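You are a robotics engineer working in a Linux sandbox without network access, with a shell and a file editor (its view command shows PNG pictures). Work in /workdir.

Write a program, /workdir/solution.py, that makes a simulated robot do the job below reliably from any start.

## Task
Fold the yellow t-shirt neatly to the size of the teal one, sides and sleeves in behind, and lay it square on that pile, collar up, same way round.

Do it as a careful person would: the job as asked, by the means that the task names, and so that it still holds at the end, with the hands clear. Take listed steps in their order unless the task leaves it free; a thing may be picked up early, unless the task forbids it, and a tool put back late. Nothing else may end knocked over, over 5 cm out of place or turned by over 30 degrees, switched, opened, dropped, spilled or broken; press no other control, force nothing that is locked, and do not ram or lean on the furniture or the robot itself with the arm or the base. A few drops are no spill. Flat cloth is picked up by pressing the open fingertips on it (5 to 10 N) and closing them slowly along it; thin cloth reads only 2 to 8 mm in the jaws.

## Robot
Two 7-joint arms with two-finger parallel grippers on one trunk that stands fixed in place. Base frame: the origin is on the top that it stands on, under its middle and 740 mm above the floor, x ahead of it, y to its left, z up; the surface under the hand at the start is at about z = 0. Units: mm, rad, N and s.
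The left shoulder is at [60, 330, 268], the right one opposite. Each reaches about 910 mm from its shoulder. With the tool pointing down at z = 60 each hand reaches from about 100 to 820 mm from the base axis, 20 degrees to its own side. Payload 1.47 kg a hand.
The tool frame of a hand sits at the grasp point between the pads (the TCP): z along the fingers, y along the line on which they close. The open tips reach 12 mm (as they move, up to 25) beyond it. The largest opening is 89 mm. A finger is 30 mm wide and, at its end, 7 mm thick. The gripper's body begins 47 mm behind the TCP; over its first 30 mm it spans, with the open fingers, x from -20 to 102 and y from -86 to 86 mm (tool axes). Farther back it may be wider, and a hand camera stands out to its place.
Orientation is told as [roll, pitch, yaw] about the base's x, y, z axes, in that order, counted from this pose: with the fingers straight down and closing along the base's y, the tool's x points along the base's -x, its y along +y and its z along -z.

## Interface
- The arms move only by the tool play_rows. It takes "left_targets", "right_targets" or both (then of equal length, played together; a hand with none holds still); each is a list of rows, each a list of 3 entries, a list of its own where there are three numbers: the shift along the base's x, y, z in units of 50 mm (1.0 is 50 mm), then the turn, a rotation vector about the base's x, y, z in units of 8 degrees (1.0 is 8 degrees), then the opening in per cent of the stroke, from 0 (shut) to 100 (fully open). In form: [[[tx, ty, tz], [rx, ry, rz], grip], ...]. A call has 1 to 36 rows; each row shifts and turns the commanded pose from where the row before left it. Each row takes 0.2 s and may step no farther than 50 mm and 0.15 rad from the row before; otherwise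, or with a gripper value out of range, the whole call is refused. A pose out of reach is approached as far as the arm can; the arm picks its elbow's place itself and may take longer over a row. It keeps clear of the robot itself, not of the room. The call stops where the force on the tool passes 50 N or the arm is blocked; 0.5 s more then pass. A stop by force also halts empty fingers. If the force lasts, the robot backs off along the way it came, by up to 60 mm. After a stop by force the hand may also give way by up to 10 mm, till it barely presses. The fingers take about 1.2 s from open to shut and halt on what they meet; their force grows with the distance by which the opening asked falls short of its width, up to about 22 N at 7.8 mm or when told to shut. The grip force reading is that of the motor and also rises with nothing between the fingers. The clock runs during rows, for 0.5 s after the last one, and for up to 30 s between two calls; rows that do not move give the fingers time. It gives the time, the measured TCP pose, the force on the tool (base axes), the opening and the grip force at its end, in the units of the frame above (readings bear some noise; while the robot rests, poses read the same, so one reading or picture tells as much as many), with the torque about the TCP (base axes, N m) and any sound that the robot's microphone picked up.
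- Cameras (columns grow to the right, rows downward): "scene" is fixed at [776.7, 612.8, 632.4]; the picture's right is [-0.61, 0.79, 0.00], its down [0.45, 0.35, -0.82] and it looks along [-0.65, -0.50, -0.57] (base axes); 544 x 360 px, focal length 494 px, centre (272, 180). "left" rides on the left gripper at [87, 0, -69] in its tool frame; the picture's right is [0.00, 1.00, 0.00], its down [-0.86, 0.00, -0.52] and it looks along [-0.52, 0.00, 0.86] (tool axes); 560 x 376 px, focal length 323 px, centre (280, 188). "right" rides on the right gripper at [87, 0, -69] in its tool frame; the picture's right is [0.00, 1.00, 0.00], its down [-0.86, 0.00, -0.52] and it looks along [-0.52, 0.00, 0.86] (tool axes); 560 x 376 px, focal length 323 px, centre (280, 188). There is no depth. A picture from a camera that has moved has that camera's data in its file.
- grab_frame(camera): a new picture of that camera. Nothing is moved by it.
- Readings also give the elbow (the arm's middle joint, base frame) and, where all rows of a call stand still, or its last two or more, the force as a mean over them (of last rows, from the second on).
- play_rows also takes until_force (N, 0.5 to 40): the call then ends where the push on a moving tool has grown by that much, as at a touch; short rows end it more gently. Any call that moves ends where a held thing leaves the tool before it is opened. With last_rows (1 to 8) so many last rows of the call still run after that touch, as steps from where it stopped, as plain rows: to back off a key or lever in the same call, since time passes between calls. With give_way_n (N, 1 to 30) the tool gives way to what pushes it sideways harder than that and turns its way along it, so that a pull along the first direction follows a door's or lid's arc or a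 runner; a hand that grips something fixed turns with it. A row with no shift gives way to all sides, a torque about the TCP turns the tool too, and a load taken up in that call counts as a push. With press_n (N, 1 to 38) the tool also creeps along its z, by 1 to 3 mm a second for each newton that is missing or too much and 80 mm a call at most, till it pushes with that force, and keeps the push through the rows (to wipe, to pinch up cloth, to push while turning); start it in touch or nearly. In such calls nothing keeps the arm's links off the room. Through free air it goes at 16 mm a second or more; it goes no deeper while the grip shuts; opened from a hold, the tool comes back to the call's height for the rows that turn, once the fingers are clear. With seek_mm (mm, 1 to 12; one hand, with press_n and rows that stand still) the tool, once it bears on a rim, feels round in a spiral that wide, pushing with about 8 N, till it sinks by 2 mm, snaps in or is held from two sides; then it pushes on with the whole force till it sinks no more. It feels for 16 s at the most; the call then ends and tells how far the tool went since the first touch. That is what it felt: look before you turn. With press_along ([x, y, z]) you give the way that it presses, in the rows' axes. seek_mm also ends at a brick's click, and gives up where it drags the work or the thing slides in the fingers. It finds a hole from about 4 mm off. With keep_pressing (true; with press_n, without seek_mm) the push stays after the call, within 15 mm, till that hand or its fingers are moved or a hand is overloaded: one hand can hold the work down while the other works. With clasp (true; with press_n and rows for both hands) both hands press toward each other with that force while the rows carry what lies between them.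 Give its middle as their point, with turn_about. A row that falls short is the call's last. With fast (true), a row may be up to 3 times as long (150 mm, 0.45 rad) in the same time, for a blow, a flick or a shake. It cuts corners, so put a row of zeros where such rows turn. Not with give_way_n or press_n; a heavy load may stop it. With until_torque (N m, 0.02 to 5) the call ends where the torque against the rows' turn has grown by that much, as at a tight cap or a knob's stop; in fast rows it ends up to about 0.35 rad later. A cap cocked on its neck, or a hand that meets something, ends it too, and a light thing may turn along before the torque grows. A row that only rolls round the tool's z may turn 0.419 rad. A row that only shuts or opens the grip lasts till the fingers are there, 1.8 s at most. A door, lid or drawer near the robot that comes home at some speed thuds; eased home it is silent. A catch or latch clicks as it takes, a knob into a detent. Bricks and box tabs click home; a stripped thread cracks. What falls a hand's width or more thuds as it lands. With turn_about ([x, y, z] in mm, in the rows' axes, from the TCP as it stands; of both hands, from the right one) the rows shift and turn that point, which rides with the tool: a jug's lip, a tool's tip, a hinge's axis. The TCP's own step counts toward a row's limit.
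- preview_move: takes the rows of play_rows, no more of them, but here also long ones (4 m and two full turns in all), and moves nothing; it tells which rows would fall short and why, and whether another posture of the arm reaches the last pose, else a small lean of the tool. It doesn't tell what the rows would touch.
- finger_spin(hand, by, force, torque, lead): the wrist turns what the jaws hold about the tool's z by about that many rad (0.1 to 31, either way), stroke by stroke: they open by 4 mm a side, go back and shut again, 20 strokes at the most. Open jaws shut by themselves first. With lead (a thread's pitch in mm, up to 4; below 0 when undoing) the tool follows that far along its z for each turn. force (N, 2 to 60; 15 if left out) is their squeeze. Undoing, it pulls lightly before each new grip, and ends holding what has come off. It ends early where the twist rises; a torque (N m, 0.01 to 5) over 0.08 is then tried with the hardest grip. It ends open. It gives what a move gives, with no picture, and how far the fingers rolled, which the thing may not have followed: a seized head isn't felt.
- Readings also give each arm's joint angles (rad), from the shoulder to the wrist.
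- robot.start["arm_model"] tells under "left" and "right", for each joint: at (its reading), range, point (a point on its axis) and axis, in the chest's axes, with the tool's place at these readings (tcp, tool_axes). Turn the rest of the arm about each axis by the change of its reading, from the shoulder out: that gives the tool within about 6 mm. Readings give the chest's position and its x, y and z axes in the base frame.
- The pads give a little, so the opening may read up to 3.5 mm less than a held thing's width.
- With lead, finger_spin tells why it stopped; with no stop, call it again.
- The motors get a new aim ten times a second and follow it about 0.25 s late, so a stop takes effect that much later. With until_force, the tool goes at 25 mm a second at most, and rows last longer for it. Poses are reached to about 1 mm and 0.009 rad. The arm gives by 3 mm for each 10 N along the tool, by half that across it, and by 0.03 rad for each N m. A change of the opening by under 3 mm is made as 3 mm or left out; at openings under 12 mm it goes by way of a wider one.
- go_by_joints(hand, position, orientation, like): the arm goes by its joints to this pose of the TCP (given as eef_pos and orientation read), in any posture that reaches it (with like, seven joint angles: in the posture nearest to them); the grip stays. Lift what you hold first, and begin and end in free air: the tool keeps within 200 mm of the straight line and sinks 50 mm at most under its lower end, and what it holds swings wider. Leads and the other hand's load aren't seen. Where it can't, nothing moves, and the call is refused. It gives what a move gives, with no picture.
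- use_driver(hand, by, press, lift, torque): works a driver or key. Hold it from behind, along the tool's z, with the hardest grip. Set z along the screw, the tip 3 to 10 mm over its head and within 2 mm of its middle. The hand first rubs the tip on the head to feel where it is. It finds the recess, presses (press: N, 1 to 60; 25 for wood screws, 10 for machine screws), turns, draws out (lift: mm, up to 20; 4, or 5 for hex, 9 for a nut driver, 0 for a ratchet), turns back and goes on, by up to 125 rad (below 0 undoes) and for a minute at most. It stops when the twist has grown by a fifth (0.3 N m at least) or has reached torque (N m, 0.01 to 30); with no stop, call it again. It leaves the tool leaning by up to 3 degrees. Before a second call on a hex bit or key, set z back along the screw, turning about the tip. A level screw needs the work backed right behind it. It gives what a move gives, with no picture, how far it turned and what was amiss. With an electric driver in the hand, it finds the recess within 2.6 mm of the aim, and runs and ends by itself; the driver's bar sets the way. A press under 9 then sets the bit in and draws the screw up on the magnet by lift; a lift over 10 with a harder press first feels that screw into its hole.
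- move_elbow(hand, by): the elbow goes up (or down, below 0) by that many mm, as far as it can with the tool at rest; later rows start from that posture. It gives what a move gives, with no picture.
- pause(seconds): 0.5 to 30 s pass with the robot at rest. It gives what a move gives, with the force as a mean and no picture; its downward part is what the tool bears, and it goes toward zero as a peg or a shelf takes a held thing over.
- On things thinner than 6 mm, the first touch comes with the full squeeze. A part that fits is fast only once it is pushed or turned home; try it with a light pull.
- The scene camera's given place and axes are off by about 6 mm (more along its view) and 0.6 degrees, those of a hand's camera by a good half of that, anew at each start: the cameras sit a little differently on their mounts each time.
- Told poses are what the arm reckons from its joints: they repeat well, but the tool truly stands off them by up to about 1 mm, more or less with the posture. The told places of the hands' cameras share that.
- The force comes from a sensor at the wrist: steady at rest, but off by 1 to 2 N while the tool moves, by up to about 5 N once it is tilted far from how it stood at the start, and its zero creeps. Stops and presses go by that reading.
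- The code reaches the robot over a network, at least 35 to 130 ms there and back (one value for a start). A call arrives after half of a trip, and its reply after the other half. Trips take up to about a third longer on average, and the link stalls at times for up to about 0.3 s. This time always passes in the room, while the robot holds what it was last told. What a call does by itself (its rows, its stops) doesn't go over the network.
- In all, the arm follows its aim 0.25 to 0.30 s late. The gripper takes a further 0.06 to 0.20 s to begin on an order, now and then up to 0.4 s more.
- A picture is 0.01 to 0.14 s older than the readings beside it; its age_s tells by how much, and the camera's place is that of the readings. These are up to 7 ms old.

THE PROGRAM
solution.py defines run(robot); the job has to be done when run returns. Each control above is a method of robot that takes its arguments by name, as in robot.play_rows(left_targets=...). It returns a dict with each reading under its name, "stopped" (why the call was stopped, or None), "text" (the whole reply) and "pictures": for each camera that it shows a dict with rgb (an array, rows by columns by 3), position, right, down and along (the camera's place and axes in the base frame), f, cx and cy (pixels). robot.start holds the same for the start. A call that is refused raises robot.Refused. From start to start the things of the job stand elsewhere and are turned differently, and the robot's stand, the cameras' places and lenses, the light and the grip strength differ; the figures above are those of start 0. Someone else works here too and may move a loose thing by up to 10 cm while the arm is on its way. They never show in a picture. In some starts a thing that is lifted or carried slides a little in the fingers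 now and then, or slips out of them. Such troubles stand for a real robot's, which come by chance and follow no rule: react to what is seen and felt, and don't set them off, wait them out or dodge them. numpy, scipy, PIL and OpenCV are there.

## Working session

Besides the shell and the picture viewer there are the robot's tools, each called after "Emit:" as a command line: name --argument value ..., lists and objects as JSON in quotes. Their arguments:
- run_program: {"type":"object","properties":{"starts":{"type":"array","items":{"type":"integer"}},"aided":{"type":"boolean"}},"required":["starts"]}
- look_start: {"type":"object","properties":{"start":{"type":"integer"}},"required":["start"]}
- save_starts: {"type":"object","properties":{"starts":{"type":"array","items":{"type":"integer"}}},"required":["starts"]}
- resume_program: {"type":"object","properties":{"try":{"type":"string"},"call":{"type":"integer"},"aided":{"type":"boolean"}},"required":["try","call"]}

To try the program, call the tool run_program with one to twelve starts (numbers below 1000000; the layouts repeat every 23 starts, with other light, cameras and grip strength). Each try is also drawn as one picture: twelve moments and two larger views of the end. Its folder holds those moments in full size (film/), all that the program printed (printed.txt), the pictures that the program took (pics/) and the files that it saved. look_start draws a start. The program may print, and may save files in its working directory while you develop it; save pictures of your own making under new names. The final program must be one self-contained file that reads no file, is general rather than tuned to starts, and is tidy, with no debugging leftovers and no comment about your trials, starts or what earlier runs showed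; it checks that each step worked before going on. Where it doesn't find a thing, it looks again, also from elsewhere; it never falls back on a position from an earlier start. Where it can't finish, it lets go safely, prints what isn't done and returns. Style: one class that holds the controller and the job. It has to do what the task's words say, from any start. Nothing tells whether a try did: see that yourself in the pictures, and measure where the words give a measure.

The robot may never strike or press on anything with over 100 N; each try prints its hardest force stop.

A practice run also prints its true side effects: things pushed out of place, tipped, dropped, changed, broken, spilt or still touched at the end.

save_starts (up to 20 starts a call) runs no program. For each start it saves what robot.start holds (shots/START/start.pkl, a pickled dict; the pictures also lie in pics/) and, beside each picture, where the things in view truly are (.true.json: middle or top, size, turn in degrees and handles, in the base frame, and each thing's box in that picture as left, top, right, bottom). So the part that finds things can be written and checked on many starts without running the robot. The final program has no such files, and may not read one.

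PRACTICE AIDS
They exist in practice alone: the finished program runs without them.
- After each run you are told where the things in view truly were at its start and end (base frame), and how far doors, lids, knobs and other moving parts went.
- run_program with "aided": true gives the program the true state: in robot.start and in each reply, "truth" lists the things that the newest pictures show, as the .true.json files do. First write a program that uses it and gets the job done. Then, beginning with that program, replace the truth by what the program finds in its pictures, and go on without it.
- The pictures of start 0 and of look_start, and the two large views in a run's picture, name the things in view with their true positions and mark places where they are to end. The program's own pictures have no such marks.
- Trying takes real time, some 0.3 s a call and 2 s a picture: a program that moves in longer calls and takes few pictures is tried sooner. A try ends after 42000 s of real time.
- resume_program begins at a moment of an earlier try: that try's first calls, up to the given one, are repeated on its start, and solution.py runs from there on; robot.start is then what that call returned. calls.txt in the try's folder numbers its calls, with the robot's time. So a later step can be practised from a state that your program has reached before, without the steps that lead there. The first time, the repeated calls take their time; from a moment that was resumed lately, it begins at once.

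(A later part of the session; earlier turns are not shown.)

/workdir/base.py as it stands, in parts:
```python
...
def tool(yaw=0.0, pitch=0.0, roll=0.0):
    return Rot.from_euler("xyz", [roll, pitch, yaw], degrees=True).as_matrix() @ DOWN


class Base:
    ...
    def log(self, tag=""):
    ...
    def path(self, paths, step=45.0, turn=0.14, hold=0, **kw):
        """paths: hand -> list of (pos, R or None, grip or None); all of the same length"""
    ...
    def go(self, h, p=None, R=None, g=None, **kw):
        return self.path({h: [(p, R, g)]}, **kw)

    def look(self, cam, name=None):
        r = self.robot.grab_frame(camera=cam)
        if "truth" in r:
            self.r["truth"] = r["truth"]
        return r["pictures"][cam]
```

```bash
cd /workdir; ls -R runs/004_start20; cat runs/004_start20/calls.txt; cat runs/004_start20/printed.txt | cut -c1-330 | head -120
```

```text
runs/004_start20:
calls.txt
film
film.png
pics
printed.txt
solution.py

runs/004_start20/film:
00_0s.png
01_0s.png
02_10s.png
03_10s.png
04_10s.png
05_15s.png
06_15s.png
07_17s.png
08_17s.png
09_17s.png
10_20s.png
11_20s.png

runs/004_start20/pics:
000_left.json
000_left.png
000_right.json
000_right.png
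000_scene.json
000_scene.png
002_left.json
002_left.png
003_right.json
003_right.png
011_scene.json
011_scene.png
1 1.8 s play_rows
2 2.0 s grab_frame
3 2.0 s grab_frame
4 4.8 s play_rows
5 9.5 s play_rows
6 12.9 s play_rows
7 14.7 s play_rows
8 17.1 s play_rows
9 17.1 s grab_frame
10 19.7 s pause
11 19.8 s preview_move
/workdir/runs/004_start20 ['.link', 'solution.py', 'printed.txt', 'pics'] ['Refused', 'start']
[   0.0 |    0.0] start stop=None
     left [364.0, 144.1, 354.3] [0.0, 0.0, 0.0] F [0.0, 0.0, 0.0] w 88.8 0.1
     right [415.4, -203.0, 303.4] [0.0, -0.001, 0.0] F [0.0, 0.0, 0.0] w 88.8 0.1
     T {'centre': [456.0, -63.0, 26.0], 'corners': [[345.0, 14.0, 7.0], [437.0, -176.0, 8.0], [571.0, -83.0, 5.0], [507.0, 24.0, 31.0]], 'top_z': 73.0, 'own_corners': [[437.0, -59.0, 1.0], [479.0, -111.0, 1.0], [505.0, -144.0, 5.0], [380.0, 1.0, 1.0]], 'lies_open': 0.24, 'neck': [472.0, -177.0, 1.0]}
[   5.0 |    1.8] up stop=None
     left [299.7, 199.8, 500.2] [-0.003, 0.54, -0.002] F [-0.1, 0.0, 0.3] w 88.8 0.0
     right [299.9, -199.9, 500.6] [0.003, 0.531, 0.0] F [0.1, -0.2, 0.1] w 88.8 0.0
     T {'centre': [456.0, -63.0, 26.0], 'corners': [[345.0, 14.0, 7.0], [437.0, -176.0, 8.0], [571.0, -83.0, 5.0], [507.0, 24.0, 31.0]], 'top_z': 73.0, 'own_corners': [[437.0, -59.0, 1.0], [479.0, -111.0, 1.0], [505.0, -144.0, 5.0], [380.0, 1.0, 1.0]], 'lies_open': 0.24, 'neck': [472.0, -177.0, 1.0]}
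time: 1.8
left_eef_pos: [299.7, 199.8, 500.2]
left_orientation: [-0.003, 0.54, -0.002]
left_contact_force: [-0.1, 0.0, 0.3]
left_moment: [-0.01, -0.04, -0.02]
left_gripper_width: 88.8
left_grasp_force: 0.0
left_joint angles: [0.892, -0.12, -0.515, 1.354, 0.206, 2.384, -2.634]
left_elbow: [86.0, 337.8, 564.0]
right_eef_pos: [299.9, -199.9, 500.6]
right_orientation: [0.003, 0.531, 0.0]
right_contact_force: [0.1, -0.2, 0.1]
right_moment: [0.03, 0.01, 0.0]
right_gripper_width: 88.8
right_grasp_force: 0.0
right_joint angles: [1.566, -0.255, -1.004, 1.365, 0.124, 2.349, -2.449]
right_elbow: [104.1, -377.0, 559.2]
left joints allow a turn about the tool's z of: [0.349, -5.76]
right joints allow a turn about the tool's z of: [5.585, -2.269]
chest position: [-0.1, 0.1, 267.9]
chest axes: [[1.0, 0.0, 0.0], [0.0, 1.0, 0.0], [0.0, 0.0, 1.0]] dict_keys(['stopped', 'text', 'time', 'left_eef_pos', 'left_orientation', 'left_contact_force', 'left_moment', 'left_gripper_width', 'left_grasp_force', 'left_joint angles', 'left_elbow', 'right_eef_pos', 'right_orientation', 'right_contact_force', 'right_moment', '
[   6.3 |    1.8] look stop=None
     left [299.7, 199.8, 500.2] [-0.003, 0.54, -0.002] F [-0.1, 0.0, 0.3] w 88.8 0.0
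     right [299.9, -199.9, 500.6] [0.003, 0.531, 0.0] F [0.1, -0.2, 0.1] w 88.8 0.0
     T {'centre': [456.0, -63.0, 26.0], 'corners': [[345.0, 14.0, 7.0], [437.0, -176.0, 8.0], [571.0, -83.0, 5.0], [507.0, 24.0, 31.0]], 'top_z': 73.0, 'own_corners': [[437.0, -59.0, 1.0], [479.0, -111.0, 1.0], [505.0, -144.0, 5.0], [380.0, 1.0, 1.0]], 'lies_open': 0.24, 'neck': [472.0, -177.0, 1.0]}
[   7.0 |    1.8] look stop=None
     left [299.7, 199.8, 500.2] [-0.003, 0.54, -0.002] F [-0.1, 0.0, 0.3] w 88.8 0.0
     right [299.9, -199.9, 500.6] [0.003, 0.531, 0.0] F [0.1, -0.2, 0.1] w 88.8 0.0
     T {'centre': [456.0, -63.0, 26.0], 'corners': [[345.0, 14.0, 7.0], [437.0, -176.0, 8.0], [571.0, -83.0, 5.0], [507.0, 24.0, 31.0]], 'top_z': 73.0, 'own_corners': [[437.0, -59.0, 1.0], [479.0, -111.0, 1.0], [505.0, -144.0, 5.0], [380.0, 1.0, 1.0]], 'lies_open': 0.24, 'neck': [472.0, -177.0, 1.0]}
[  12.6 |    4.8] over stop=None
     left [299.8, 200.0, 500.0] [0.0, 0.543, 0.0] F [-0.1, -0.4, 0.0] w 88.8 0.0
     right [456.0, -63.9, 118.8] [-0.007, 0.016, 0.002] F [-0.2, 0.0, 0.0] w 88.8 0.1
     T {'centre': [456.0, -63.0, 26.0], 'corners': [[345.0, 14.0, 7.0], [437.0, -176.0, 8.0], [571.0, -83.0, 5.0], [507.0, 24.0, 31.0]], 'top_z': 73.0, 'own_corners': [[437.0, -59.0, 1.0], [479.0, -111.0, 1.0], [505.0, -144.0, 5.0], [380.0, 1.0, 1.0]], 'lies_open': 0.24, 'neck': [472.0, -177.0, 1.0]}
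[  82.8 |    9.5] touch stop=stopped in row 3 (right hand): the force on the tool changed by as much as was asked; the commanded pose now lies on the row's line, as far along as the tool got
     left [299.8, 199.9, 500.0] [0.0, 0.543, 0.0] F [-0.1, -0.3, 0.4] w 88.8 0.1
     right [457.6, -62.4, 29.4] [-0.004, 0.009, 0.0] F [0.0, -0.6, 3.2] w 89.2 0.3
     T {'centre': [456.0, -62.0, 16.0], 'corners': [[339.0, 9.0, 4.0], [436.0, -176.0, 9.0], [571.0, -83.0, 5.0], [513.0, 21.0, 16.0]], 'top_z': 52.0, 'own_corners': [[437.0, -60.0, 1.0], [479.0, -111.0, 1.0], [505.0, -145.0, 5.0], [380.0, 1.0, 1.0]], 'lies_open': 0.25, 'neck': [471.0, -177.0, 1.0]}
time: 9.5
left_eef_pos: [299.8, 199.9, 500.0]
left_orientation: [0.0, 0.543, 0.0]
left_contact_force: [-0.1, -0.3, 0.4]
left_moment: [0.04, -0.06, -0.03]
left_gripper_width: 88.8
left_grasp_force: 0.1
left_joint angles: [0.89, -0.117, -0.517, 1.353, 0.208, 2.388, -2.634]
left_elbow: [87.1, 338.0, 564.0]
right_eef_pos: [457.6, -62.4, 29.4]
right_orientation: [-0.004, 0.009, 0.0]
right_contact_force: [0.0, -0.6, 3.2]
right_moment: [0.02, -0.03, 0.0]
right_gripper_width: 89.2
right_grasp_force: 0.3
right_joint angles: [1.309, 0.49, -0.717, 2.175, 0.529, 0.665, -2.923]
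right_elbow: [138.1, -172.0, 508.1]
right joints allow a turn about the tool's z of: [6.283, -1.222]
chest position: [-0.1, 0.1, 267.9]
chest axes: [[1.0, 0.0, 0.0001], [0.0, 1.0, 0.0], [-0.0001, 0.0, 1.0]]
stopped in row 3 (right hand): the force on the tool changed by as much as was asked; the commanded pose now lies on the row's line, as far along as the tool got
[ 406.7 |   12.9] shut stop=None
     left [299.7, 199.9, 500.1] [0.0, 0.543, 0.0] F [-0.2, -0.4, 0.2] w 88.8 0.0
     right [460.4, -61.6, 37.7] [-0.005, 0.003, -0.005] F [-2.4, -2.5, 21.2] w 19.5 26.3
     T {'centre': [458.0, -57.0, 16.0], 'corners': [[341.0, 12.0, 9.0], [456.0, -163.0, 2.0], [575.0, -78.0, 6.0], [438.0, 29.0, 7.0]], 'top_z': 60.0, 'own_corners': [[433.0, -57.0, 2.0], [482.0, -87.0, 1.0], [503.0, -123.0, 7.0], [380.0, 1.0, 1.0]], 'lies_open': 0.21, 'neck': [474.0, -159.0, 2.0]}
[ 511.2 |   14.7] lift stop=None
     left [299.8, 199.8, 500.0] [0.0, 0.543, 0.0] F [-0.2, -0.5, 0.5] w 88.8 0.1
     right [451.8, -63.9, 290.0] [-0.004, 0.009, -0.004] F [0.4, -0.1, -0.1] w 17.2 26.5
     T {'centre': [449.0, -59.0, 251.0], 'corners': [[375.0, -92.0, 275.0], [542.0, -103.0, 226.0], [546.0, -34.0, 240.0], [383.0, 8.0, 229.0]], 'top_z': 311.0, 'own_corners': [[426.0, -62.0, 252.0], [471.0, -56.0, 197.0], [497.0, -91.0, 203.0], [380.0, -40.0, 209.0]], 'lies_open': 0.16, 'neck': [457.0, -118.0, 175.0]}
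[ 664.2 |   17.1] lift stop=None
     left [299.8, 200.0, 500.0] [0.0, 0.543, 0.0] F [-0.3, -0.4, 0.3] w 88.8 0.0
     right [395.3, -91.9, 574.4] [0.0, 0.009, -0.002] F [0.0, 0.2, -0.4] w 17.2 26.3
     T {'centre': [392.0, -87.0, 535.0], 'corners': [[318.0, -120.0, 560.0], [485.0, -131.0, 511.0], [496.0, -73.0, 534.0], [301.0, -37.0, 501.0]], 'top_z': 596.0, 'own_corners': [[368.0, -90.0, 537.0], [413.0, -87.0, 480.0], [440.0, -120.0, 488.0], [324.0, -66.0, 492.0]], 'lies_open': 0.16, 'neck': [400.0, -154.0, 460.0]}
[ 670.3 |   17.1] look stop=None
     left [299.8, 200.0, 500.0] [0.0, 0.543, 0.0] F [-0.3, -0.4, 0.3] w 88.8 0.0
     right [395.3, -91.9, 574.4] [0.0, 0.009, -0.002] F [0.0, 0.2, -0.4] w 17.2 26.3
     T {'centre': [392.0, -87.0, 535.0], 'corners': [[318.0, -120.0, 559.0], [484.0, -132.0, 512.0], [489.0, -63.0, 524.0], [302.0, -34.0, 502.0]], 'top_z': 596.0, 'own_corners': [[368.0, -90.0, 537.0], [413.0, -88.0, 480.0], [440.0, -121.0, 488.0], [325.0, -66.0, 492.0]], 'lies_open': 0.16, 'neck': [400.0, -153.0, 460.0]}
[ 793.9 |   17.1] pause stop=None
     left [299.8, 200.0, 500.0] [0.0, 0.543, 0.0] F [-0.3, -0.4, 0.3] w 88.8 0.0
     right [395.3, -91.9, 574.4] [0.0, 0.009, -0.002] F [0.0, 0.2, -0.4] w 17.2 26.3
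     T {'centre': [392.0, -87.0, 535.0], 'corners': [[318.0, -120.0, 559.0], [484.0, -132.0, 512.0], [489.0, -63.0, 524.0], [302.0, -34.0, 502.0]], 'top_z': 596.0, 'own_corners': [[368.0, -90.0, 537.0], [413.0, -88.0, 480.0], [440.0, -121.0, 488.0], [325.0, -66.0, 492.0]], 'lies_open': 0.16, 'neck': [400.0, -153.0, 460.0]}
right hand would fall short: row 1, 2, 3, 4 (row 1: the arm is stretched; short by 100.0 mm and 0.0 rad; no clear posture reaches the last pose from here)
```

View /workdir/runs/004_start20/film.png

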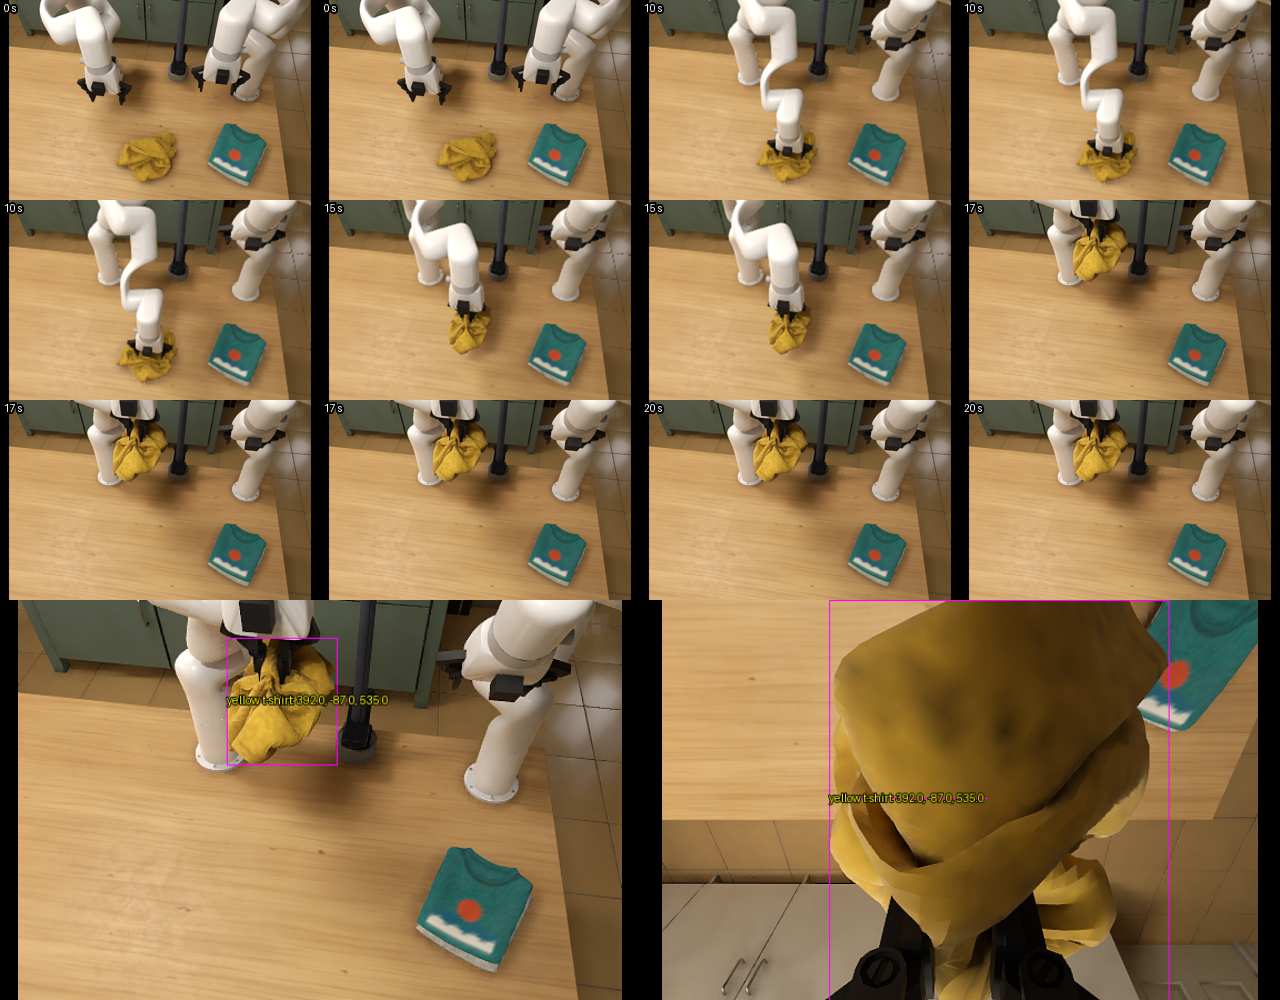

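View /workdir/view/a.png

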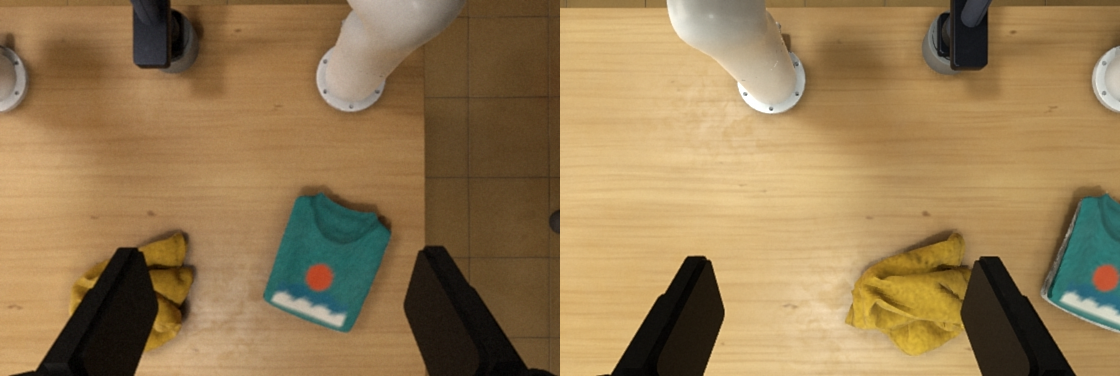

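```bash
cd /workdir; cat > exp.py <<'EOF'

def run(robot):
    b = Base(robot)
    print("wall", time.time())
    y = [t for t in robot.start["truth"] if "yellow" in t["name"]][0]
    c = np.array(y["centre"])
    b.path({"left": [([330, 260, 520], tool(0, 25))], "right": [([330, -260, 520], tool(0, 25))]})
    b.log("up")
    b.look("left"); b.look("right")
    b.path({"left": [([450, 130, 500], tool(0, 15))], "right": [([450, -130, 500], tool(0, 15))]})
    b.log("up")
    b.look("left"); b.look("right")
    b.path({"left": [([400, 480, 480], tool(0, 25))], "right": [([400, -480, 480], tool(0, 25))]})
    b.log("up")
    b.look("left"); b.look("right")
    h = "left" if c[1] > 0 else "right"
    b.go(h, [c[0] + 60, c[1], 200], tool(0, 31))
    b.look(h)
    b.log("close")
    b.go(h, [c[0], c[1], 100], tool(0))
    b.log("over")
    b.go(h, [c[0], c[1], 55])
    b.log("touch")
    print("wall", time.time())
EOF
cat base.py exp.py > solution.py
```

```text
(no output)
```

Emit:
run_program --starts '[0,1,2,3,4,5,6,7,10,11,12,22]' --aided true

```text
start 0: the program ran to its end; ended at 13 s after 13 calls; force stops 0; side effects: dried tee is still touched; picture: runs/005_start0/film.png
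truly, at the start (base frame, mm): yellow t-shirt middle [306.0, 346.0, 26.0], its own corners (two of the hem, then the upper outer ends) [[287.0, 344.0, 1.0], [342.0, 306.0, 1.0], [377.0, 283.0, 5.0], [215.0, 384.0, 1.0]], the middle of its top edge [355.0, 241.0, 1.0], 24% lying open; folded teal t-shirt middle [184.0, 638.0, 31.0], turned 84.0 degrees; folded white t-shirt middle [187.0, 651.0, 10.0], turned 82.0 degrees
truly, at the end (base frame, mm): yellow t-shirt middle [306.0, 346.0, 23.0], its own corners (two of the hem, then the upper outer ends) [[287.0, 344.0, 1.0], [342.0, 306.0, 1.0], [377.0, 283.0, 5.0], [215.0, 384.0, 1.0]], the middle of its top edge [354.0, 241.0, 2.0], 24% lying open; folded teal t-shirt middle [184.0, 638.0, 31.0], turned 84.0 degrees; folded white t-shirt middle [187.0, 651.0, 10.0], turned 82.0 degrees
0.6, 503.3] [-0.006, 0.292, -0.003] F [0.1, -1.0, 0.4] w 88.8 0.0
     right [449.9, -129.6, 499.2] [0.0, 0.271, 0.004] F [-0.5, 0.4, 0.2] w 88.8 0.0
     T {'centre': [306.0, 346.0, 26.0], 'corners': [[178.0, 387.0, 7.0], [321.0, 232.0, 8.0], [422.0, 360.0, 5.0], [329.0, 443.0, 31.0]], 'top_z': 73.0, 'own_corners': [[287.0, 344.0, 1.0], [342.0, 306.0, 1.0], [377.0, 283.0, 5.0], [215.0, 384.0, 1.0]], 'lies_open': 0.24, 'neck': [355.0, 241.0, 1.0]}
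[  33.4 |    7.5] up stop=None
     left [399.6, 479.6, 480.2] [-0.002, 0.433, 0.0] F [-0.2, -1.2, -0.1] w 88.8 0.0
     right [400.4, -480.0, 481.5] [-0.002, 0.431, -0.004] F [-0.1, -0.1, 0.2] w 88.8 0.1
     T {'centre': [306.0, 346.0, 26.0], 'corners': [[178.0, 387.0, 7.0], [321.0, 232.0, 8.0], [422.0, 360.0, 5.0], [329.0, 443.0, 31.0]], 'top_z': 73.0, 'own_corners': [[287.0, 344.0, 1.0], [342.0, 306.0, 1.0], [377.0, 283.0, 5.0], [215.0, 384.0, 1.0]], 'lies_open': 0.24, 'neck': [355.0, 241.0, 1.0]}
[  43.7 |    9.6] close stop=None
     left [365.8, 345.4, 199.8] [0.007, 0.541, 0.007] F [-0.1, -2.1, 0.1] w 88.8 0.2
     right [400.6, -479.6, 481.4] [0.0, 0.433, -0.002] F [-0.2, 0.0, 0.1] w 88.8 0.1
     T {'centre': [306.0, 346.0, 26.0], 'corners': [[178.0, 387.0, 7.0], [321.0, 232.0, 8.0], [422.0, 360.0, 5.0], [329.0, 443.0, 31.0]], 'top_z': 73.0, 'own_corners': [[287.0, 344.0, 1.0], [342.0, 306.0, 1.0], [377.0, 283.0, 5.0], [215.0, 384.0, 1.0]], 'lies_open': 0.24, 'neck': [355.0, 241.0, 1.0]}
[  50.6 |   11.6] over stop=None
     left [305.8, 347.1, 100.2] [0.002, 0.002, -0.002] F [0.3, -0.2, -0.5] w 88.8 0.2
     right [400.6, -479.7, 481.3] [0.0, 0.433, -0.002] F [-0.2, 0.0, 0.1] w 88.8 0.1
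     T {'centre': [306.0, 346.0, 26.0], 'corners': [[178.0, 387.0, 7.0], [321.0, 232.0, 8.0], [422.0, 360.0, 5.0], [329.0, 443.0, 31.0]], 'top_z': 73.0, 'own_corners': [[287.0, 344.0, 1.0], [342.0, 306.0, 1.0], [377.0, 283.0, 5.0], [215.0, 384.0, 1.0]], 'lies_open': 0.24, 'neck': [355.0, 241.0, 1.0]}
[ 106.5 |   13.2] touch stop=None
     left [306.0, 345.1, 54.4] [0.0, 0.004, -0.002] F [0.7, -0.2, 0.0] w 88.8 0.0
     right [400.6, -479.6, 481.4] [-0.002, 0.431, -0.002] F [-0.2, 0.0, 0.1] w 88.8 0.0
     T {'centre': [306.0, 346.0, 23.0], 'corners': [[177.0, 386.0, 8.0], [320.0, 232.0, 8.0], [422.0, 360.0, 5.0], [337.0, 443.0, 20.0]], 'top_z': 66.0, 'own_corners': [[287.0, 344.0, 1.0], [342.0, 306.0, 1.0], [377.0, 283.0, 5.0], [215.0, 384.0, 1.0]], 'lies_open': 0.24, 'neck': [354.0, 241.0, 2.0]}
wall 1798586304.653736

start 1: the program ran to its end; ended at 12 s after 13 calls; force stops 0; side effects: dried tee is still touched; picture: runs/005_start1/film.png
truly, at the start (base frame, mm): yellow t-shirt middle [243.0, -49.0, 26.0], its own corners (two of the hem, then the upper outer ends) [[227.0, -39.0, 1.0], [249.0, -102.0, 1.0], [264.0, -141.0, 5.0], [192.0, 36.0, 1.0]], the middle of its top edge [222.0, -162.0, 1.0], 24% lying open; folded teal t-shirt middle [367.0, 271.0, 31.0], turned 97.0 degrees; folded white t-shirt middle [365.0, 275.0, 10.0], turned 95.0 degrees
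truly, at the end (base frame, mm): yellow t-shirt middle [242.0, -48.0, 23.0], its own corners (two of the hem, then the upper outer ends) [[227.0, -39.0, 1.0], [249.0, -102.0, 1.0], [264.0, -141.0, 5.0], [192.0, 36.0, 1.0]], the middle of its top edge [222.0, -162.0, 1.0], 24% lying open; folded teal t-shirt middle [367.0, 271.0, 31.0], turned 97.0 degrees; folded white t-shirt middle [365.0, 275.0, 10.0], turned 95.0 degrees
003, 0.271, -0.001] F [0.2, 0.0, 0.2] w 88.8 0.1
     right [450.2, -130.5, 499.5] [-0.009, 0.264, -0.005] F [1.0, -0.4, 0.2] w 88.8 0.0
     T {'centre': [243.0, -49.0, 26.0], 'corners': [[163.0, 59.0, 7.0], [189.0, -150.0, 8.0], [346.0, -104.0, 5.0], [319.0, 17.0, 31.0]], 'top_z': 73.0, 'own_corners': [[227.0, -39.0, 1.0], [249.0, -102.0, 1.0], [264.0, -141.0, 5.0], [192.0, 36.0, 1.0]], 'lies_open': 0.24, 'neck': [222.0, -162.0, 1.0]}
[  28.1 |    5.8] up stop=None
     left [399.7, 480.2, 479.5] [-0.005, 0.433, -0.003] F [0.2, -0.7, 0.0] w 88.8 0.1
     right [398.7, -480.2, 480.1] [0.014, 0.43, 0.003] F [1.1, 1.2, -0.1] w 88.8 0.1
     T {'centre': [243.0, -49.0, 26.0], 'corners': [[163.0, 59.0, 7.0], [189.0, -150.0, 8.0], [346.0, -104.0, 5.0], [319.0, 17.0, 31.0]], 'top_z': 73.0, 'own_corners': [[227.0, -39.0, 1.0], [249.0, -102.0, 1.0], [264.0, -141.0, 5.0], [192.0, 36.0, 1.0]], 'lies_open': 0.24, 'neck': [222.0, -162.0, 1.0]}
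[  42.8 |    9.0] close stop=None
     left [399.9, 480.3, 479.1] [-0.003, 0.435, -0.003] F [0.1, -0.1, -0.4] w 88.8 0.0
     right [303.0, -49.0, 200.5] [-0.007, 0.548, -0.003] F [0.9, 0.3, -0.5] w 88.8 0.0
     T {'centre': [243.0, -49.0, 26.0], 'corners': [[163.0, 59.0, 7.0], [189.0, -150.0, 8.0], [346.0, -104.0, 5.0], [319.0, 17.0, 31.0]], 'top_z': 73.0, 'own_corners': [[227.0, -39.0, 1.0], [249.0, -102.0, 1.0], [264.0, -141.0, 5.0], [192.0, 36.0, 1.0]], 'lies_open': 0.24, 'neck': [222.0, -162.0, 1.0]}
[  47.3 |   10.5] over stop=None
     left [400.0, 480.1, 479.0] [-0.003, 0.436, -0.004] F [-0.1, -0.5, -0.2] w 88.8 0.1
     right [243.3, -48.6, 100.2] [-0.005, -0.002, 0.0] F [0.2, 0.0, 0.0] w 88.8 0.0
     T {'centre': [243.0, -49.0, 26.0], 'corners': [[163.0, 59.0, 7.0], [189.0, -150.0, 8.0], [346.0, -104.0, 5.0], [319.0, 17.0, 31.0]], 'top_z': 73.0, 'own_corners': [[227.0, -39.0, 1.0], [249.0, -102.0, 1.0], [264.0, -141.0, 5.0], [192.0, 36.0, 1.0]], 'lies_open': 0.24, 'neck': [222.0, -162.0, 1.0]}
[ 138.6 |   11.6] touch stop=None
     left [400.0, 480.2, 479.0] [-0.004, 0.435, -0.003] F [0.1, -0.1, -0.3] w 88.8 0.1
     right [242.5, -49.6, 55.1] [-0.002, 0.0, 0.004] F [0.3, -0.1, 0.5] w 88.8 0.4
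     T {'centre': [242.0, -48.0, 23.0], 'corners': [[156.0, 57.0, 5.0], [189.0, -150.0, 8.0], [346.0, -104.0, 5.0], [323.0, 12.0, 22.0]], 'top_z': 61.0, 'own_corners': [[227.0, -39.0, 1.0], [249.0, -102.0, 1.0], [264.0, -141.0, 5.0], [192.0, 36.0, 1.0]], 'lies_open': 0.24, 'neck': [222.0, -162.0, 1.0]}
wall 1798586336.6619122

start 2: the program ran to its end; ended at 14 s after 13 calls; force stops 0; side effects: dried tee is still touched; picture: runs/005_start2/film.png
truly, at the start (base frame, mm): yellow t-shirt middle [199.0, 34.0, 26.0], its own corners (two of the hem, then the upper outer ends) [[215.0, 23.0, 1.0], [198.0, 88.0, 1.0], [187.0, 129.0, 5.0], [242.0, -55.0, 1.0]], the middle of its top edge [231.0, 145.0, 1.0], 24% lying open; folded teal t-shirt middle [312.0, -186.0, 31.0], turned -68.0 degrees
truly, at the end (base frame, mm): yellow t-shirt middle [200.0, 34.0, 23.0], its own corners (two of the hem, then the upper outer ends) [[215.0, 23.0, 1.0], [198.0, 88.0, 1.0], [187.0, 129.0, 5.0], [242.0, -55.0, 1.0]], the middle of its top edge [231.0, 145.0, 1.0], 24% lying open; folded teal t-shirt middle [312.0, -186.0, 31.0], turned -68.0 degrees; folded white t-shirt middle [314.0, -194.0, 10.0], turned -71.0 degrees
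    left [450.6, 130.0, 498.9] [0.011, 0.266, 0.0] F [0.4, -0.7, 0.1] w 88.9 0.2
     right [450.5, -129.4, 500.2] [-0.004, 0.267, -0.002] F [0.2, 0.0, 0.0] w 88.9 0.0
     T {'centre': [199.0, 34.0, 26.0], 'corners': [[263.0, 130.0, 8.0], [102.0, 100.0, 5.0], [117.0, -23.0, 31.0], [269.0, -81.0, 7.0]], 'top_z': 73.0, 'own_corners': [[215.0, 23.0, 1.0], [198.0, 88.0, 1.0], [187.0, 129.0, 5.0], [242.0, -55.0, 1.0]], 'lies_open': 0.24, 'neck': [231.0, 145.0, 1.0]}
[  29.2 |    7.7] up stop=None
     left [399.4, 479.5, 479.9] [-0.005, 0.433, 0.001] F [0.5, -1.4, -0.3] w 88.9 0.1
     right [399.9, -479.8, 481.1] [0.002, 0.436, -0.002] F [0.1, -0.5, -0.4] w 88.9 0.0
     T {'centre': [199.0, 34.0, 26.0], 'corners': [[263.0, 130.0, 8.0], [102.0, 100.0, 5.0], [117.0, -23.0, 31.0], [269.0, -81.0, 7.0]], 'top_z': 73.0, 'own_corners': [[215.0, 23.0, 1.0], [198.0, 88.0, 1.0], [187.0, 129.0, 5.0], [242.0, -55.0, 1.0]], 'lies_open': 0.24, 'neck': [231.0, 145.0, 1.0]}
[  43.6 |   11.1] close stop=None
     left [259.3, 34.3, 201.0] [0.005, 0.546, 0.005] F [0.6, -1.5, -0.2] w 88.9 0.0
     right [400.0, -479.7, 481.1] [0.002, 0.436, -0.002] F [0.0, -0.5, -0.2] w 88.9 0.1
     T {'centre': [199.0, 34.0, 26.0], 'corners': [[263.0, 130.0, 8.0], [102.0, 100.0, 5.0], [117.0, -23.0, 31.0], [269.0, -81.0, 7.0]], 'top_z': 73.0, 'own_corners': [[215.0, 23.0, 1.0], [198.0, 88.0, 1.0], [187.0, 129.0, 5.0], [242.0, -55.0, 1.0]], 'lies_open': 0.24, 'neck': [231.0, 145.0, 1.0]}
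[  49.5 |   13.5] over stop=None
     left [199.4, 34.0, 99.8] [-0.001, 0.002, 0.0] F [0.1, 0.0, 0.1] w 88.9 0.0
     right [400.1, -479.6, 481.0] [0.002, 0.436, -0.002] F [0.3, -0.4, -0.1] w 88.9 0.0
     T {'centre': [199.0, 34.0, 26.0], 'corners': [[263.0, 130.0, 8.0], [102.0, 100.0, 5.0], [117.0, -23.0, 31.0], [269.0, -81.0, 7.0]], 'top_z': 73.0, 'own_corners': [[215.0, 23.0, 1.0], [198.0, 88.0, 1.0], [187.0, 129.0, 5.0], [242.0, -55.0, 1.0]], 'lies_open': 0.24, 'neck': [231.0, 145.0, 1.0]}
[ 106.8 |   14.3] touch stop=None
     left [197.9, 34.3, 55.0] [0.002, 0.004, 0.0] F [0.2, 0.0, 0.4] w 88.9 0.2
     right [400.2, -479.5, 481.1] [0.002, 0.436, -0.002] F [0.3, -0.6, -0.1] w 88.9 0.1
     T {'centre': [200.0, 34.0, 23.0], 'corners': [[275.0, -79.0, 5.0], [250.0, 143.0, 2.0], [103.0, 100.0, 5.0], [120.0, -24.0, 30.0]], 'top_z': 62.0, 'own_corners': [[215.0, 23.0, 1.0], [198.0, 88.0, 1.0], [187.0, 129.0, 5.0], [242.0, -55.0, 1.0]], 'lies_open': 0.24, 'neck': [231.0, 145.0, 1.0]}
wall 1798586298.3930526

start 3: the program ran to its end; ended at 14 s after 13 calls; force stops 0; side effects: dried tee is still touched; picture: runs/005_start3/film.png
truly, at the start (base frame, mm): yellow t-shirt middle [225.0, 75.0, 26.0], its own corners (two of the hem, then the upper outer ends) [[243.0, 69.0, 1.0], [207.0, 125.0, 1.0], [183.0, 161.0, 5.0], [294.0, 4.0, 1.0]], the middle of its top edge [220.0, 190.0, 1.0], 24% lying open; folded teal t-shirt middle [304.0, -201.0, 31.0], turned -64.0 degrees; folded white t-shirt middle [306.0, -212.0, 10.0], turned -66.0 degrees
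truly, at the end (base frame, mm): yellow t-shirt middle [225.0, 75.0, 23.0], its own corners (two of the hem, then the upper outer ends) [[243.0, 69.0, 1.0], [207.0, 125.0, 1.0], [184.0, 161.0, 5.0], [294.0, 4.0, 1.0]], the middle of its top edge [220.0, 190.0, 1.0], 24% lying open; folded teal t-shirt middle [304.0, -201.0, 31.0], turned -64.0 degrees; folded white t-shirt middle [306.0, -212.0, 10.0], turned -66.0 degrees
   4.2] up stop=None
     left [449.8, 130.4, 499.6] [0.0, 0.26, -0.003] F [-0.7, -0.2, 0.3] w 88.9 0.0
     right [450.6, -130.3, 499.4] [-0.009, 0.27, 0.0] F [-0.5, -0.4, 0.3] w 88.9 0.1
     T {'centre': [225.0, 75.0, 26.0], 'corners': [[327.0, -12.0, 7.0], [255.0, 186.0, 8.0], [112.0, 107.0, 5.0], [165.0, -6.0, 31.0]], 'top_z': 73.0, 'own_corners': [[243.0, 69.0, 1.0], [207.0, 125.0, 1.0], [183.0, 161.0, 5.0], [294.0, 4.0, 1.0]], 'lies_open': 0.24, 'neck': [220.0, 190.0, 1.0]}
[  31.6 |    7.7] up stop=None
     left [400.2, 479.0, 480.2] [-0.002, 0.436, 0.003] F [-0.9, -0.3, 0.0] w 88.9 0.1
     right [399.5, -479.0, 481.1] [0.005, 0.435, 0.0] F [0.0, -0.1, 0.3] w 88.9 0.0
     T {'centre': [225.0, 75.0, 26.0], 'corners': [[327.0, -12.0, 7.0], [255.0, 186.0, 8.0], [112.0, 107.0, 5.0], [165.0, -6.0, 31.0]], 'top_z': 73.0, 'own_corners': [[243.0, 69.0, 1.0], [207.0, 125.0, 1.0], [183.0, 161.0, 5.0], [294.0, 4.0, 1.0]], 'lies_open': 0.24, 'neck': [220.0, 190.0, 1.0]}
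[  45.9 |   11.7] close stop=None
     left [285.4, 75.8, 199.8] [-0.003, 0.538, -0.007] F [-1.2, -0.8, 0.1] w 88.9 0.0
     right [399.5, -479.0, 481.1] [0.005, 0.435, 0.0] F [0.0, -0.2, 0.3] w 88.9 0.0
     T {'centre': [225.0, 75.0, 26.0], 'corners': [[327.0, -12.0, 7.0], [255.0, 186.0, 8.0], [112.0, 107.0, 5.0], [165.0, -6.0, 31.0]], 'top_z': 73.0, 'own_corners': [[243.0, 69.0, 1.0], [207.0, 125.0, 1.0], [183.0, 161.0, 5.0], [294.0, 4.0, 1.0]], 'lies_open': 0.24, 'neck': [220.0, 190.0, 1.0]}
[  50.2 |   13.1] over stop=None
     left [224.6, 74.8, 100.0] [0.005, 0.0, 0.007] F [0.0, 0.4, -0.2] w 88.9 0.0
     right [399.5, -478.9, 481.1] [0.005, 0.437, 0.0] F [0.2, -0.2, 0.3] w 88.9 0.0
     T {'centre': [225.0, 75.0, 26.0], 'corners': [[327.0, -12.0, 7.0], [255.0, 186.0, 8.0], [112.0, 107.0, 5.0], [165.0, -6.0, 31.0]], 'top_z': 73.0, 'own_corners': [[243.0, 69.0, 1.0], [207.0, 125.0, 1.0], [183.0, 161.0, 5.0], [294.0, 4.0, 1.0]], 'lies_open': 0.24, 'neck': [220.0, 190.0, 1.0]}
[ 120.1 |   14.1] touch stop=None
     left [224.6, 74.8, 54.8] [0.002, 0.003, 0.007] F [0.2, 0.0, 0.7] w 88.9 0.2
     right [399.5, -478.9, 481.1] [0.005, 0.435, 0.0] F [0.0, -0.1, 0.3] w 88.9 0.1
     T {'centre': [225.0, 75.0, 23.0], 'corners': [[330.0, -11.0, 7.0], [255.0, 185.0, 8.0], [112.0, 107.0, 5.0], [160.0, -2.0, 21.0]], 'top_z': 63.0, 'own_corners': [[243.0, 69.0, 1.0], [207.0, 125.0, 1.0], [184.0, 161.0, 5.0], [294.0, 4.0, 1.0]], 'lies_open': 0.24, 'neck': [220.0, 190.0, 1.0]}
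wall 1798586315.0987163

start 4: the program ran to its end; ended at 12 s after 13 calls; force stops 0; side effects: dried tee is still touched; picture: runs/005_start4/film.png
truly, at the start (base frame, mm): yellow t-shirt middle [464.0, -140.0, 26.0], its own corners (two of the hem, then the upper outer ends) [[476.0, -125.0, 1.0], [410.0, -138.0, 1.0], [369.0, -146.0, 5.0], [555.0, -102.0, 1.0]], the middle of its top edge [355.0, -101.0, 1.0], 24% lying open
truly, at the end (base frame, mm): yellow t-shirt middle [463.0, -139.0, 25.0], its own corners (two of the hem, then the upper outer ends) [[476.0, -125.0, 1.0], [410.0, -138.0, 1.0], [369.0, -146.0, 5.0], [555.0, -102.0, 1.0]], the middle of its top edge [356.0, -101.0, 1.0], 24% lying open
F [-0.7, 0.3, 0.1] w 88.8 0.0
     right [450.0, -129.7, 499.6] [-0.005, 0.263, 0.0] F [-0.2, 0.0, -0.1] w 88.8 0.0
     T {'centre': [464.0, -140.0, 26.0], 'corners': [[372.0, -71.0, 8.0], [393.0, -233.0, 5.0], [517.0, -225.0, 31.0], [583.0, -77.0, 7.0]], 'top_z': 73.0, 'own_corners': [[476.0, -125.0, 1.0], [410.0, -138.0, 1.0], [369.0, -146.0, 5.0], [555.0, -102.0, 1.0]], 'lies_open': 0.24, 'neck': [355.0, -101.0, 1.0]}
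[  26.6 |    6.5] up stop=None
     left [399.8, 481.0, 480.4] [-0.002, 0.433, -0.002] F [-0.4, 0.2, -0.7] w 88.8 0.1
     right [399.7, -480.7, 480.5] [0.005, 0.431, 0.0] F [0.1, 0.3, 0.3] w 88.8 0.0
     T {'centre': [464.0, -140.0, 26.0], 'corners': [[372.0, -71.0, 8.0], [393.0, -233.0, 5.0], [517.0, -225.0, 31.0], [583.0, -77.0, 7.0]], 'top_z': 73.0, 'own_corners': [[476.0, -125.0, 1.0], [410.0, -138.0, 1.0], [369.0, -146.0, 5.0], [555.0, -102.0, 1.0]], 'lies_open': 0.24, 'neck': [355.0, -101.0, 1.0]}
[  40.6 |    9.5] close stop=None
     left [399.7, 480.7, 479.5] [0.0, 0.435, -0.002] F [-0.8, 0.7, -0.2] w 88.8 0.0
     right [524.8, -138.6, 199.4] [-0.009, 0.552, -0.003] F [0.2, 0.0, 0.2] w 88.8 0.1
     T {'centre': [464.0, -140.0, 26.0], 'corners': [[372.0, -71.0, 8.0], [393.0, -233.0, 5.0], [517.0, -225.0, 31.0], [583.0, -77.0, 7.0]], 'top_z': 73.0, 'own_corners': [[476.0, -125.0, 1.0], [410.0, -138.0, 1.0], [369.0, -146.0, 5.0], [555.0, -102.0, 1.0]], 'lies_open': 0.24, 'neck': [355.0, -101.0, 1.0]}
[  44.8 |   11.0] over stop=None
     left [399.8, 480.4, 479.4] [0.0, 0.436, -0.001] F [-0.7, 0.6, -0.3] w 88.8 0.0
     right [464.0, -140.4, 99.6] [0.002, -0.005, 0.0] F [-0.3, 0.2, -0.1] w 88.8 0.2
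     T {'centre': [464.0, -140.0, 26.0], 'corners': [[372.0, -71.0, 8.0], [393.0, -233.0, 5.0], [517.0, -225.0, 31.0], [583.0, -77.0, 7.0]], 'top_z': 73.0, 'own_corners': [[476.0, -125.0, 1.0], [410.0, -138.0, 1.0], [369.0, -146.0, 5.0], [555.0, -102.0, 1.0]], 'lies_open': 0.24, 'neck': [355.0, -101.0, 1.0]}
[  94.7 |   11.8] touch stop=None
     left [399.8, 480.4, 479.5] [0.0, 0.435, -0.002] F [-0.8, 0.7, -0.4] w 88.8 0.0
     right [463.3, -139.7, 55.2] [0.002, -0.002, 0.0] F [-0.3, 0.0, 0.2] w 88.8 0.1
     T {'centre': [463.0, -139.0, 25.0], 'corners': [[372.0, -70.0, 7.0], [393.0, -233.0, 5.0], [510.0, -228.0, 25.0], [582.0, -72.0, 6.0]], 'top_z': 69.0, 'own_corners': [[476.0, -125.0, 1.0], [410.0, -138.0, 1.0], [369.0, -146.0, 5.0], [555.0, -102.0, 1.0]], 'lies_open': 0.24, 'neck': [356.0, -101.0, 1.0]}
wall 1798586291.0920095

start 5: the program ran to its end; ended at 14 s after 13 calls; force stops 0; side effects: dried tee is still touched; picture: runs/005_start5/film.png
truly, at the start (base frame, mm): yellow t-shirt middle [268.0, -6.0, 26.0], its own corners (two of the hem, then the upper outer ends) [[256.0, 9.0, 1.0], [254.0, -58.0, 1.0], [254.0, -100.0, 5.0], [251.0, 91.0, 1.0]], the middle of its top edge [207.0, -104.0, 1.0], 24% lying open; folded teal t-shirt middle [575.0, 128.0, 31.0], turned 61.0 degrees; folded white t-shirt middle [575.0, 131.0, 10.0], turned 58.0 degrees
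truly, at the end (base frame, mm): yellow t-shirt middle [267.0, -6.0, 24.0], its own corners (two of the hem, then the upper outer ends) [[256.0, 9.0, 1.0], [254.0, -58.0, 1.0], [254.0, -100.0, 5.0], [251.0, 91.0, 1.0]], the middle of its top edge [207.0, -104.0, 1.0], 24% lying open; folded teal t-shirt middle [575.0, 128.0, 31.0], turned 61.0 degrees; folded white t-shirt middle [575.0, 131.0, 10.0], turned 58.0 degrees
] up stop=None
     left [450.9, 129.6, 500.0] [0.003, 0.269, 0.0] F [0.1, 0.0, -0.1] w 88.9 0.0
     right [448.2, -130.3, 499.0] [-0.005, 0.265, 0.0] F [-0.1, -0.1, 0.0] w 88.9 0.1
     T {'centre': [268.0, -6.0, 26.0], 'corners': [[232.0, 124.0, 7.0], [181.0, -81.0, 8.0], [343.0, -95.0, 5.0], [363.0, 27.0, 31.0]], 'top_z': 73.0, 'own_corners': [[256.0, 9.0, 1.0], [254.0, -58.0, 1.0], [254.0, -100.0, 5.0], [251.0, 91.0, 1.0]], 'lies_open': 0.24, 'neck': [207.0, -104.0, 1.0]}
[  26.5 |    7.3] up stop=None
     left [399.1, 479.6, 481.0] [0.0, 0.435, 0.002] F [0.2, 0.2, 0.0] w 88.9 0.1
     right [402.6, -479.1, 481.0] [0.003, 0.44, 0.004] F [-0.4, -0.5, -0.1] w 88.9 0.1
     T {'centre': [268.0, -6.0, 26.0], 'corners': [[232.0, 124.0, 7.0], [181.0, -81.0, 8.0], [343.0, -95.0, 5.0], [363.0, 27.0, 31.0]], 'top_z': 73.0, 'own_corners': [[256.0, 9.0, 1.0], [254.0, -58.0, 1.0], [254.0, -100.0, 5.0], [251.0, 91.0, 1.0]], 'lies_open': 0.24, 'neck': [207.0, -104.0, 1.0]}
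[  42.3 |   10.6] close stop=None
     left [399.1, 479.8, 481.0] [0.0, 0.433, 0.002] F [0.0, 0.1, -0.1] w 88.9 0.0
     right [328.5, -6.3, 199.7] [-0.01, 0.545, -0.009] F [-0.7, 0.0, 0.0] w 88.9 0.0
     T {'centre': [268.0, -6.0, 26.0], 'corners': [[232.0, 124.0, 7.0], [181.0, -81.0, 8.0], [343.0, -95.0, 5.0], [363.0, 27.0, 31.0]], 'top_z': 73.0, 'own_corners': [[256.0, 9.0, 1.0], [254.0, -58.0, 1.0], [254.0, -100.0, 5.0], [251.0, 91.0, 1.0]], 'lies_open': 0.24, 'neck': [207.0, -104.0, 1.0]}
[  46.2 |   12.0] over stop=None
     left [399.3, 479.5, 480.9] [0.0, 0.435, 0.002] F [0.1, 0.2, -0.1] w 88.9 0.0
     right [268.1, -5.9, 100.6] [0.002, -0.009, 0.0] F [-0.5, 0.2, 0.1] w 88.9 0.1
     T {'centre': [268.0, -6.0, 26.0], 'corners': [[232.0, 124.0, 7.0], [181.0, -81.0, 8.0], [343.0, -95.0, 5.0], [363.0, 27.0, 31.0]], 'top_z': 73.0, 'own_corners': [[256.0, 9.0, 1.0], [254.0, -58.0, 1.0], [254.0, -100.0, 5.0], [251.0, 91.0, 1.0]], 'lies_open': 0.24, 'neck': [207.0, -104.0, 1.0]}
[ 143.5 |   13.8] touch stop=None
     left [399.3, 479.5, 480.9] [0.0, 0.435, 0.002] F [0.2, 0.2, 0.0] w 88.9 0.1
     right [267.6, -6.2, 55.2] [0.005, -0.009, 0.002] F [-0.4, -0.1, 0.2] w 88.9 0.2
     T {'centre': [267.0, -6.0, 24.0], 'corners': [[226.0, 124.0, 6.0], [181.0, -81.0, 8.0], [343.0, -95.0, 5.0], [362.0, 28.0, 31.0]], 'top_z': 66.0, 'own_corners': [[256.0, 9.0, 1.0], [254.0, -58.0, 1.0], [254.0, -100.0, 5.0], [251.0, 91.0, 1.0]], 'lies_open': 0.24, 'neck': [207.0, -104.0, 1.0]}
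wall 1798586410.1242611

start 6: the program ran to its end; ended at 13 s after 13 calls; force stops 0; side effects: dried tee is still touched; picture: runs/005_start6/film.png
truly, at the start (base frame, mm): yellow t-shirt middle [196.0, 563.0, 26.0], its own corners (two of the hem, then the upper outer ends) [[178.0, 566.0, 1.0], [221.0, 515.0, 1.0], [248.0, 483.0, 5.0], [119.0, 624.0, 1.0]], the middle of its top edge [216.0, 450.0, 1.0], 24% lying open
truly, at the end (base frame, mm): yellow t-shirt middle [196.0, 563.0, 23.0], its own corners (two of the hem, then the upper outer ends) [[178.0, 566.0, 1.0], [221.0, 515.0, 1.0], [248.0, 483.0, 5.0], [119.0, 624.0, 1.0]], the middle of its top edge [216.0, 450.0, 1.0], 24% lying open; folded teal t-shirt middle [232.0, 773.0, 31.0], turned 115.0 degrees; folded white t-shirt middle [229.0, 783.0, 10.0], turned 113.0 degrees
431.9, 150.8, 502.5] [0.0, 0.295, -0.002] F [-0.3, 0.5, 0.1] w 88.8 0.1
     right [450.5, -130.6, 500.2] [0.002, 0.267, -0.002] F [-0.1, -0.2, 0.2] w 88.8 0.1
     T {'centre': [196.0, 563.0, 26.0], 'corners': [[83.0, 636.0, 7.0], [181.0, 449.0, 7.0], [312.0, 546.0, 5.0], [252.0, 647.0, 23.0]], 'top_z': 73.0, 'own_corners': [[178.0, 566.0, 1.0], [221.0, 515.0, 1.0], [248.0, 483.0, 5.0], [119.0, 624.0, 1.0]], 'lies_open': 0.24, 'neck': [216.0, 450.0, 1.0]}
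[  33.0 |    7.8] up stop=None
     left [399.4, 479.1, 479.9] [-0.001, 0.433, 0.001] F [-0.2, 0.4, 0.2] w 88.8 0.1
     right [399.6, -480.5, 479.5] [-0.005, 0.436, -0.002] F [0.1, 0.4, 0.2] w 88.8 0.1
     T {'centre': [196.0, 563.0, 26.0], 'corners': [[83.0, 636.0, 7.0], [181.0, 449.0, 7.0], [312.0, 546.0, 5.0], [252.0, 647.0, 23.0]], 'top_z': 73.0, 'own_corners': [[178.0, 566.0, 1.0], [221.0, 515.0, 1.0], [248.0, 483.0, 5.0], [119.0, 624.0, 1.0]], 'lies_open': 0.24, 'neck': [216.0, 450.0, 1.0]}
[  44.0 |   10.4] close stop=None
     left [255.6, 562.7, 199.7] [0.0, 0.543, 0.005] F [-0.6, 0.6, 0.0] w 88.8 0.1
     right [399.6, -480.0, 479.4] [-0.005, 0.436, 0.0] F [0.0, 0.2, 0.3] w 88.8 0.0
     T {'centre': [196.0, 563.0, 26.0], 'corners': [[83.0, 636.0, 7.0], [181.0, 449.0, 7.0], [312.0, 546.0, 5.0], [252.0, 647.0, 23.0]], 'top_z': 73.0, 'own_corners': [[178.0, 566.0, 1.0], [221.0, 515.0, 1.0], [248.0, 483.0, 5.0], [119.0, 624.0, 1.0]], 'lies_open': 0.24, 'neck': [216.0, 450.0, 1.0]}
[  50.9 |   12.0] over stop=None
     left [196.4, 562.8, 100.1] [0.003, 0.007, -0.004] F [-0.6, -0.1, -0.2] w 88.8 0.1
     right [399.6, -480.1, 479.4] [-0.005, 0.438, 0.0] F [-0.1, 0.2, 0.3] w 88.8 0.1
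     T {'centre': [196.0, 563.0, 26.0], 'corners': [[83.0, 636.0, 7.0], [181.0, 449.0, 7.0], [312.0, 546.0, 5.0], [252.0, 647.0, 23.0]], 'top_z': 73.0, 'own_corners': [[178.0, 566.0, 1.0], [221.0, 515.0, 1.0], [248.0, 483.0, 5.0], [119.0, 624.0, 1.0]], 'lies_open': 0.24, 'neck': [216.0, 450.0, 1.0]}
[ 115.7 |   13.4] touch stop=None
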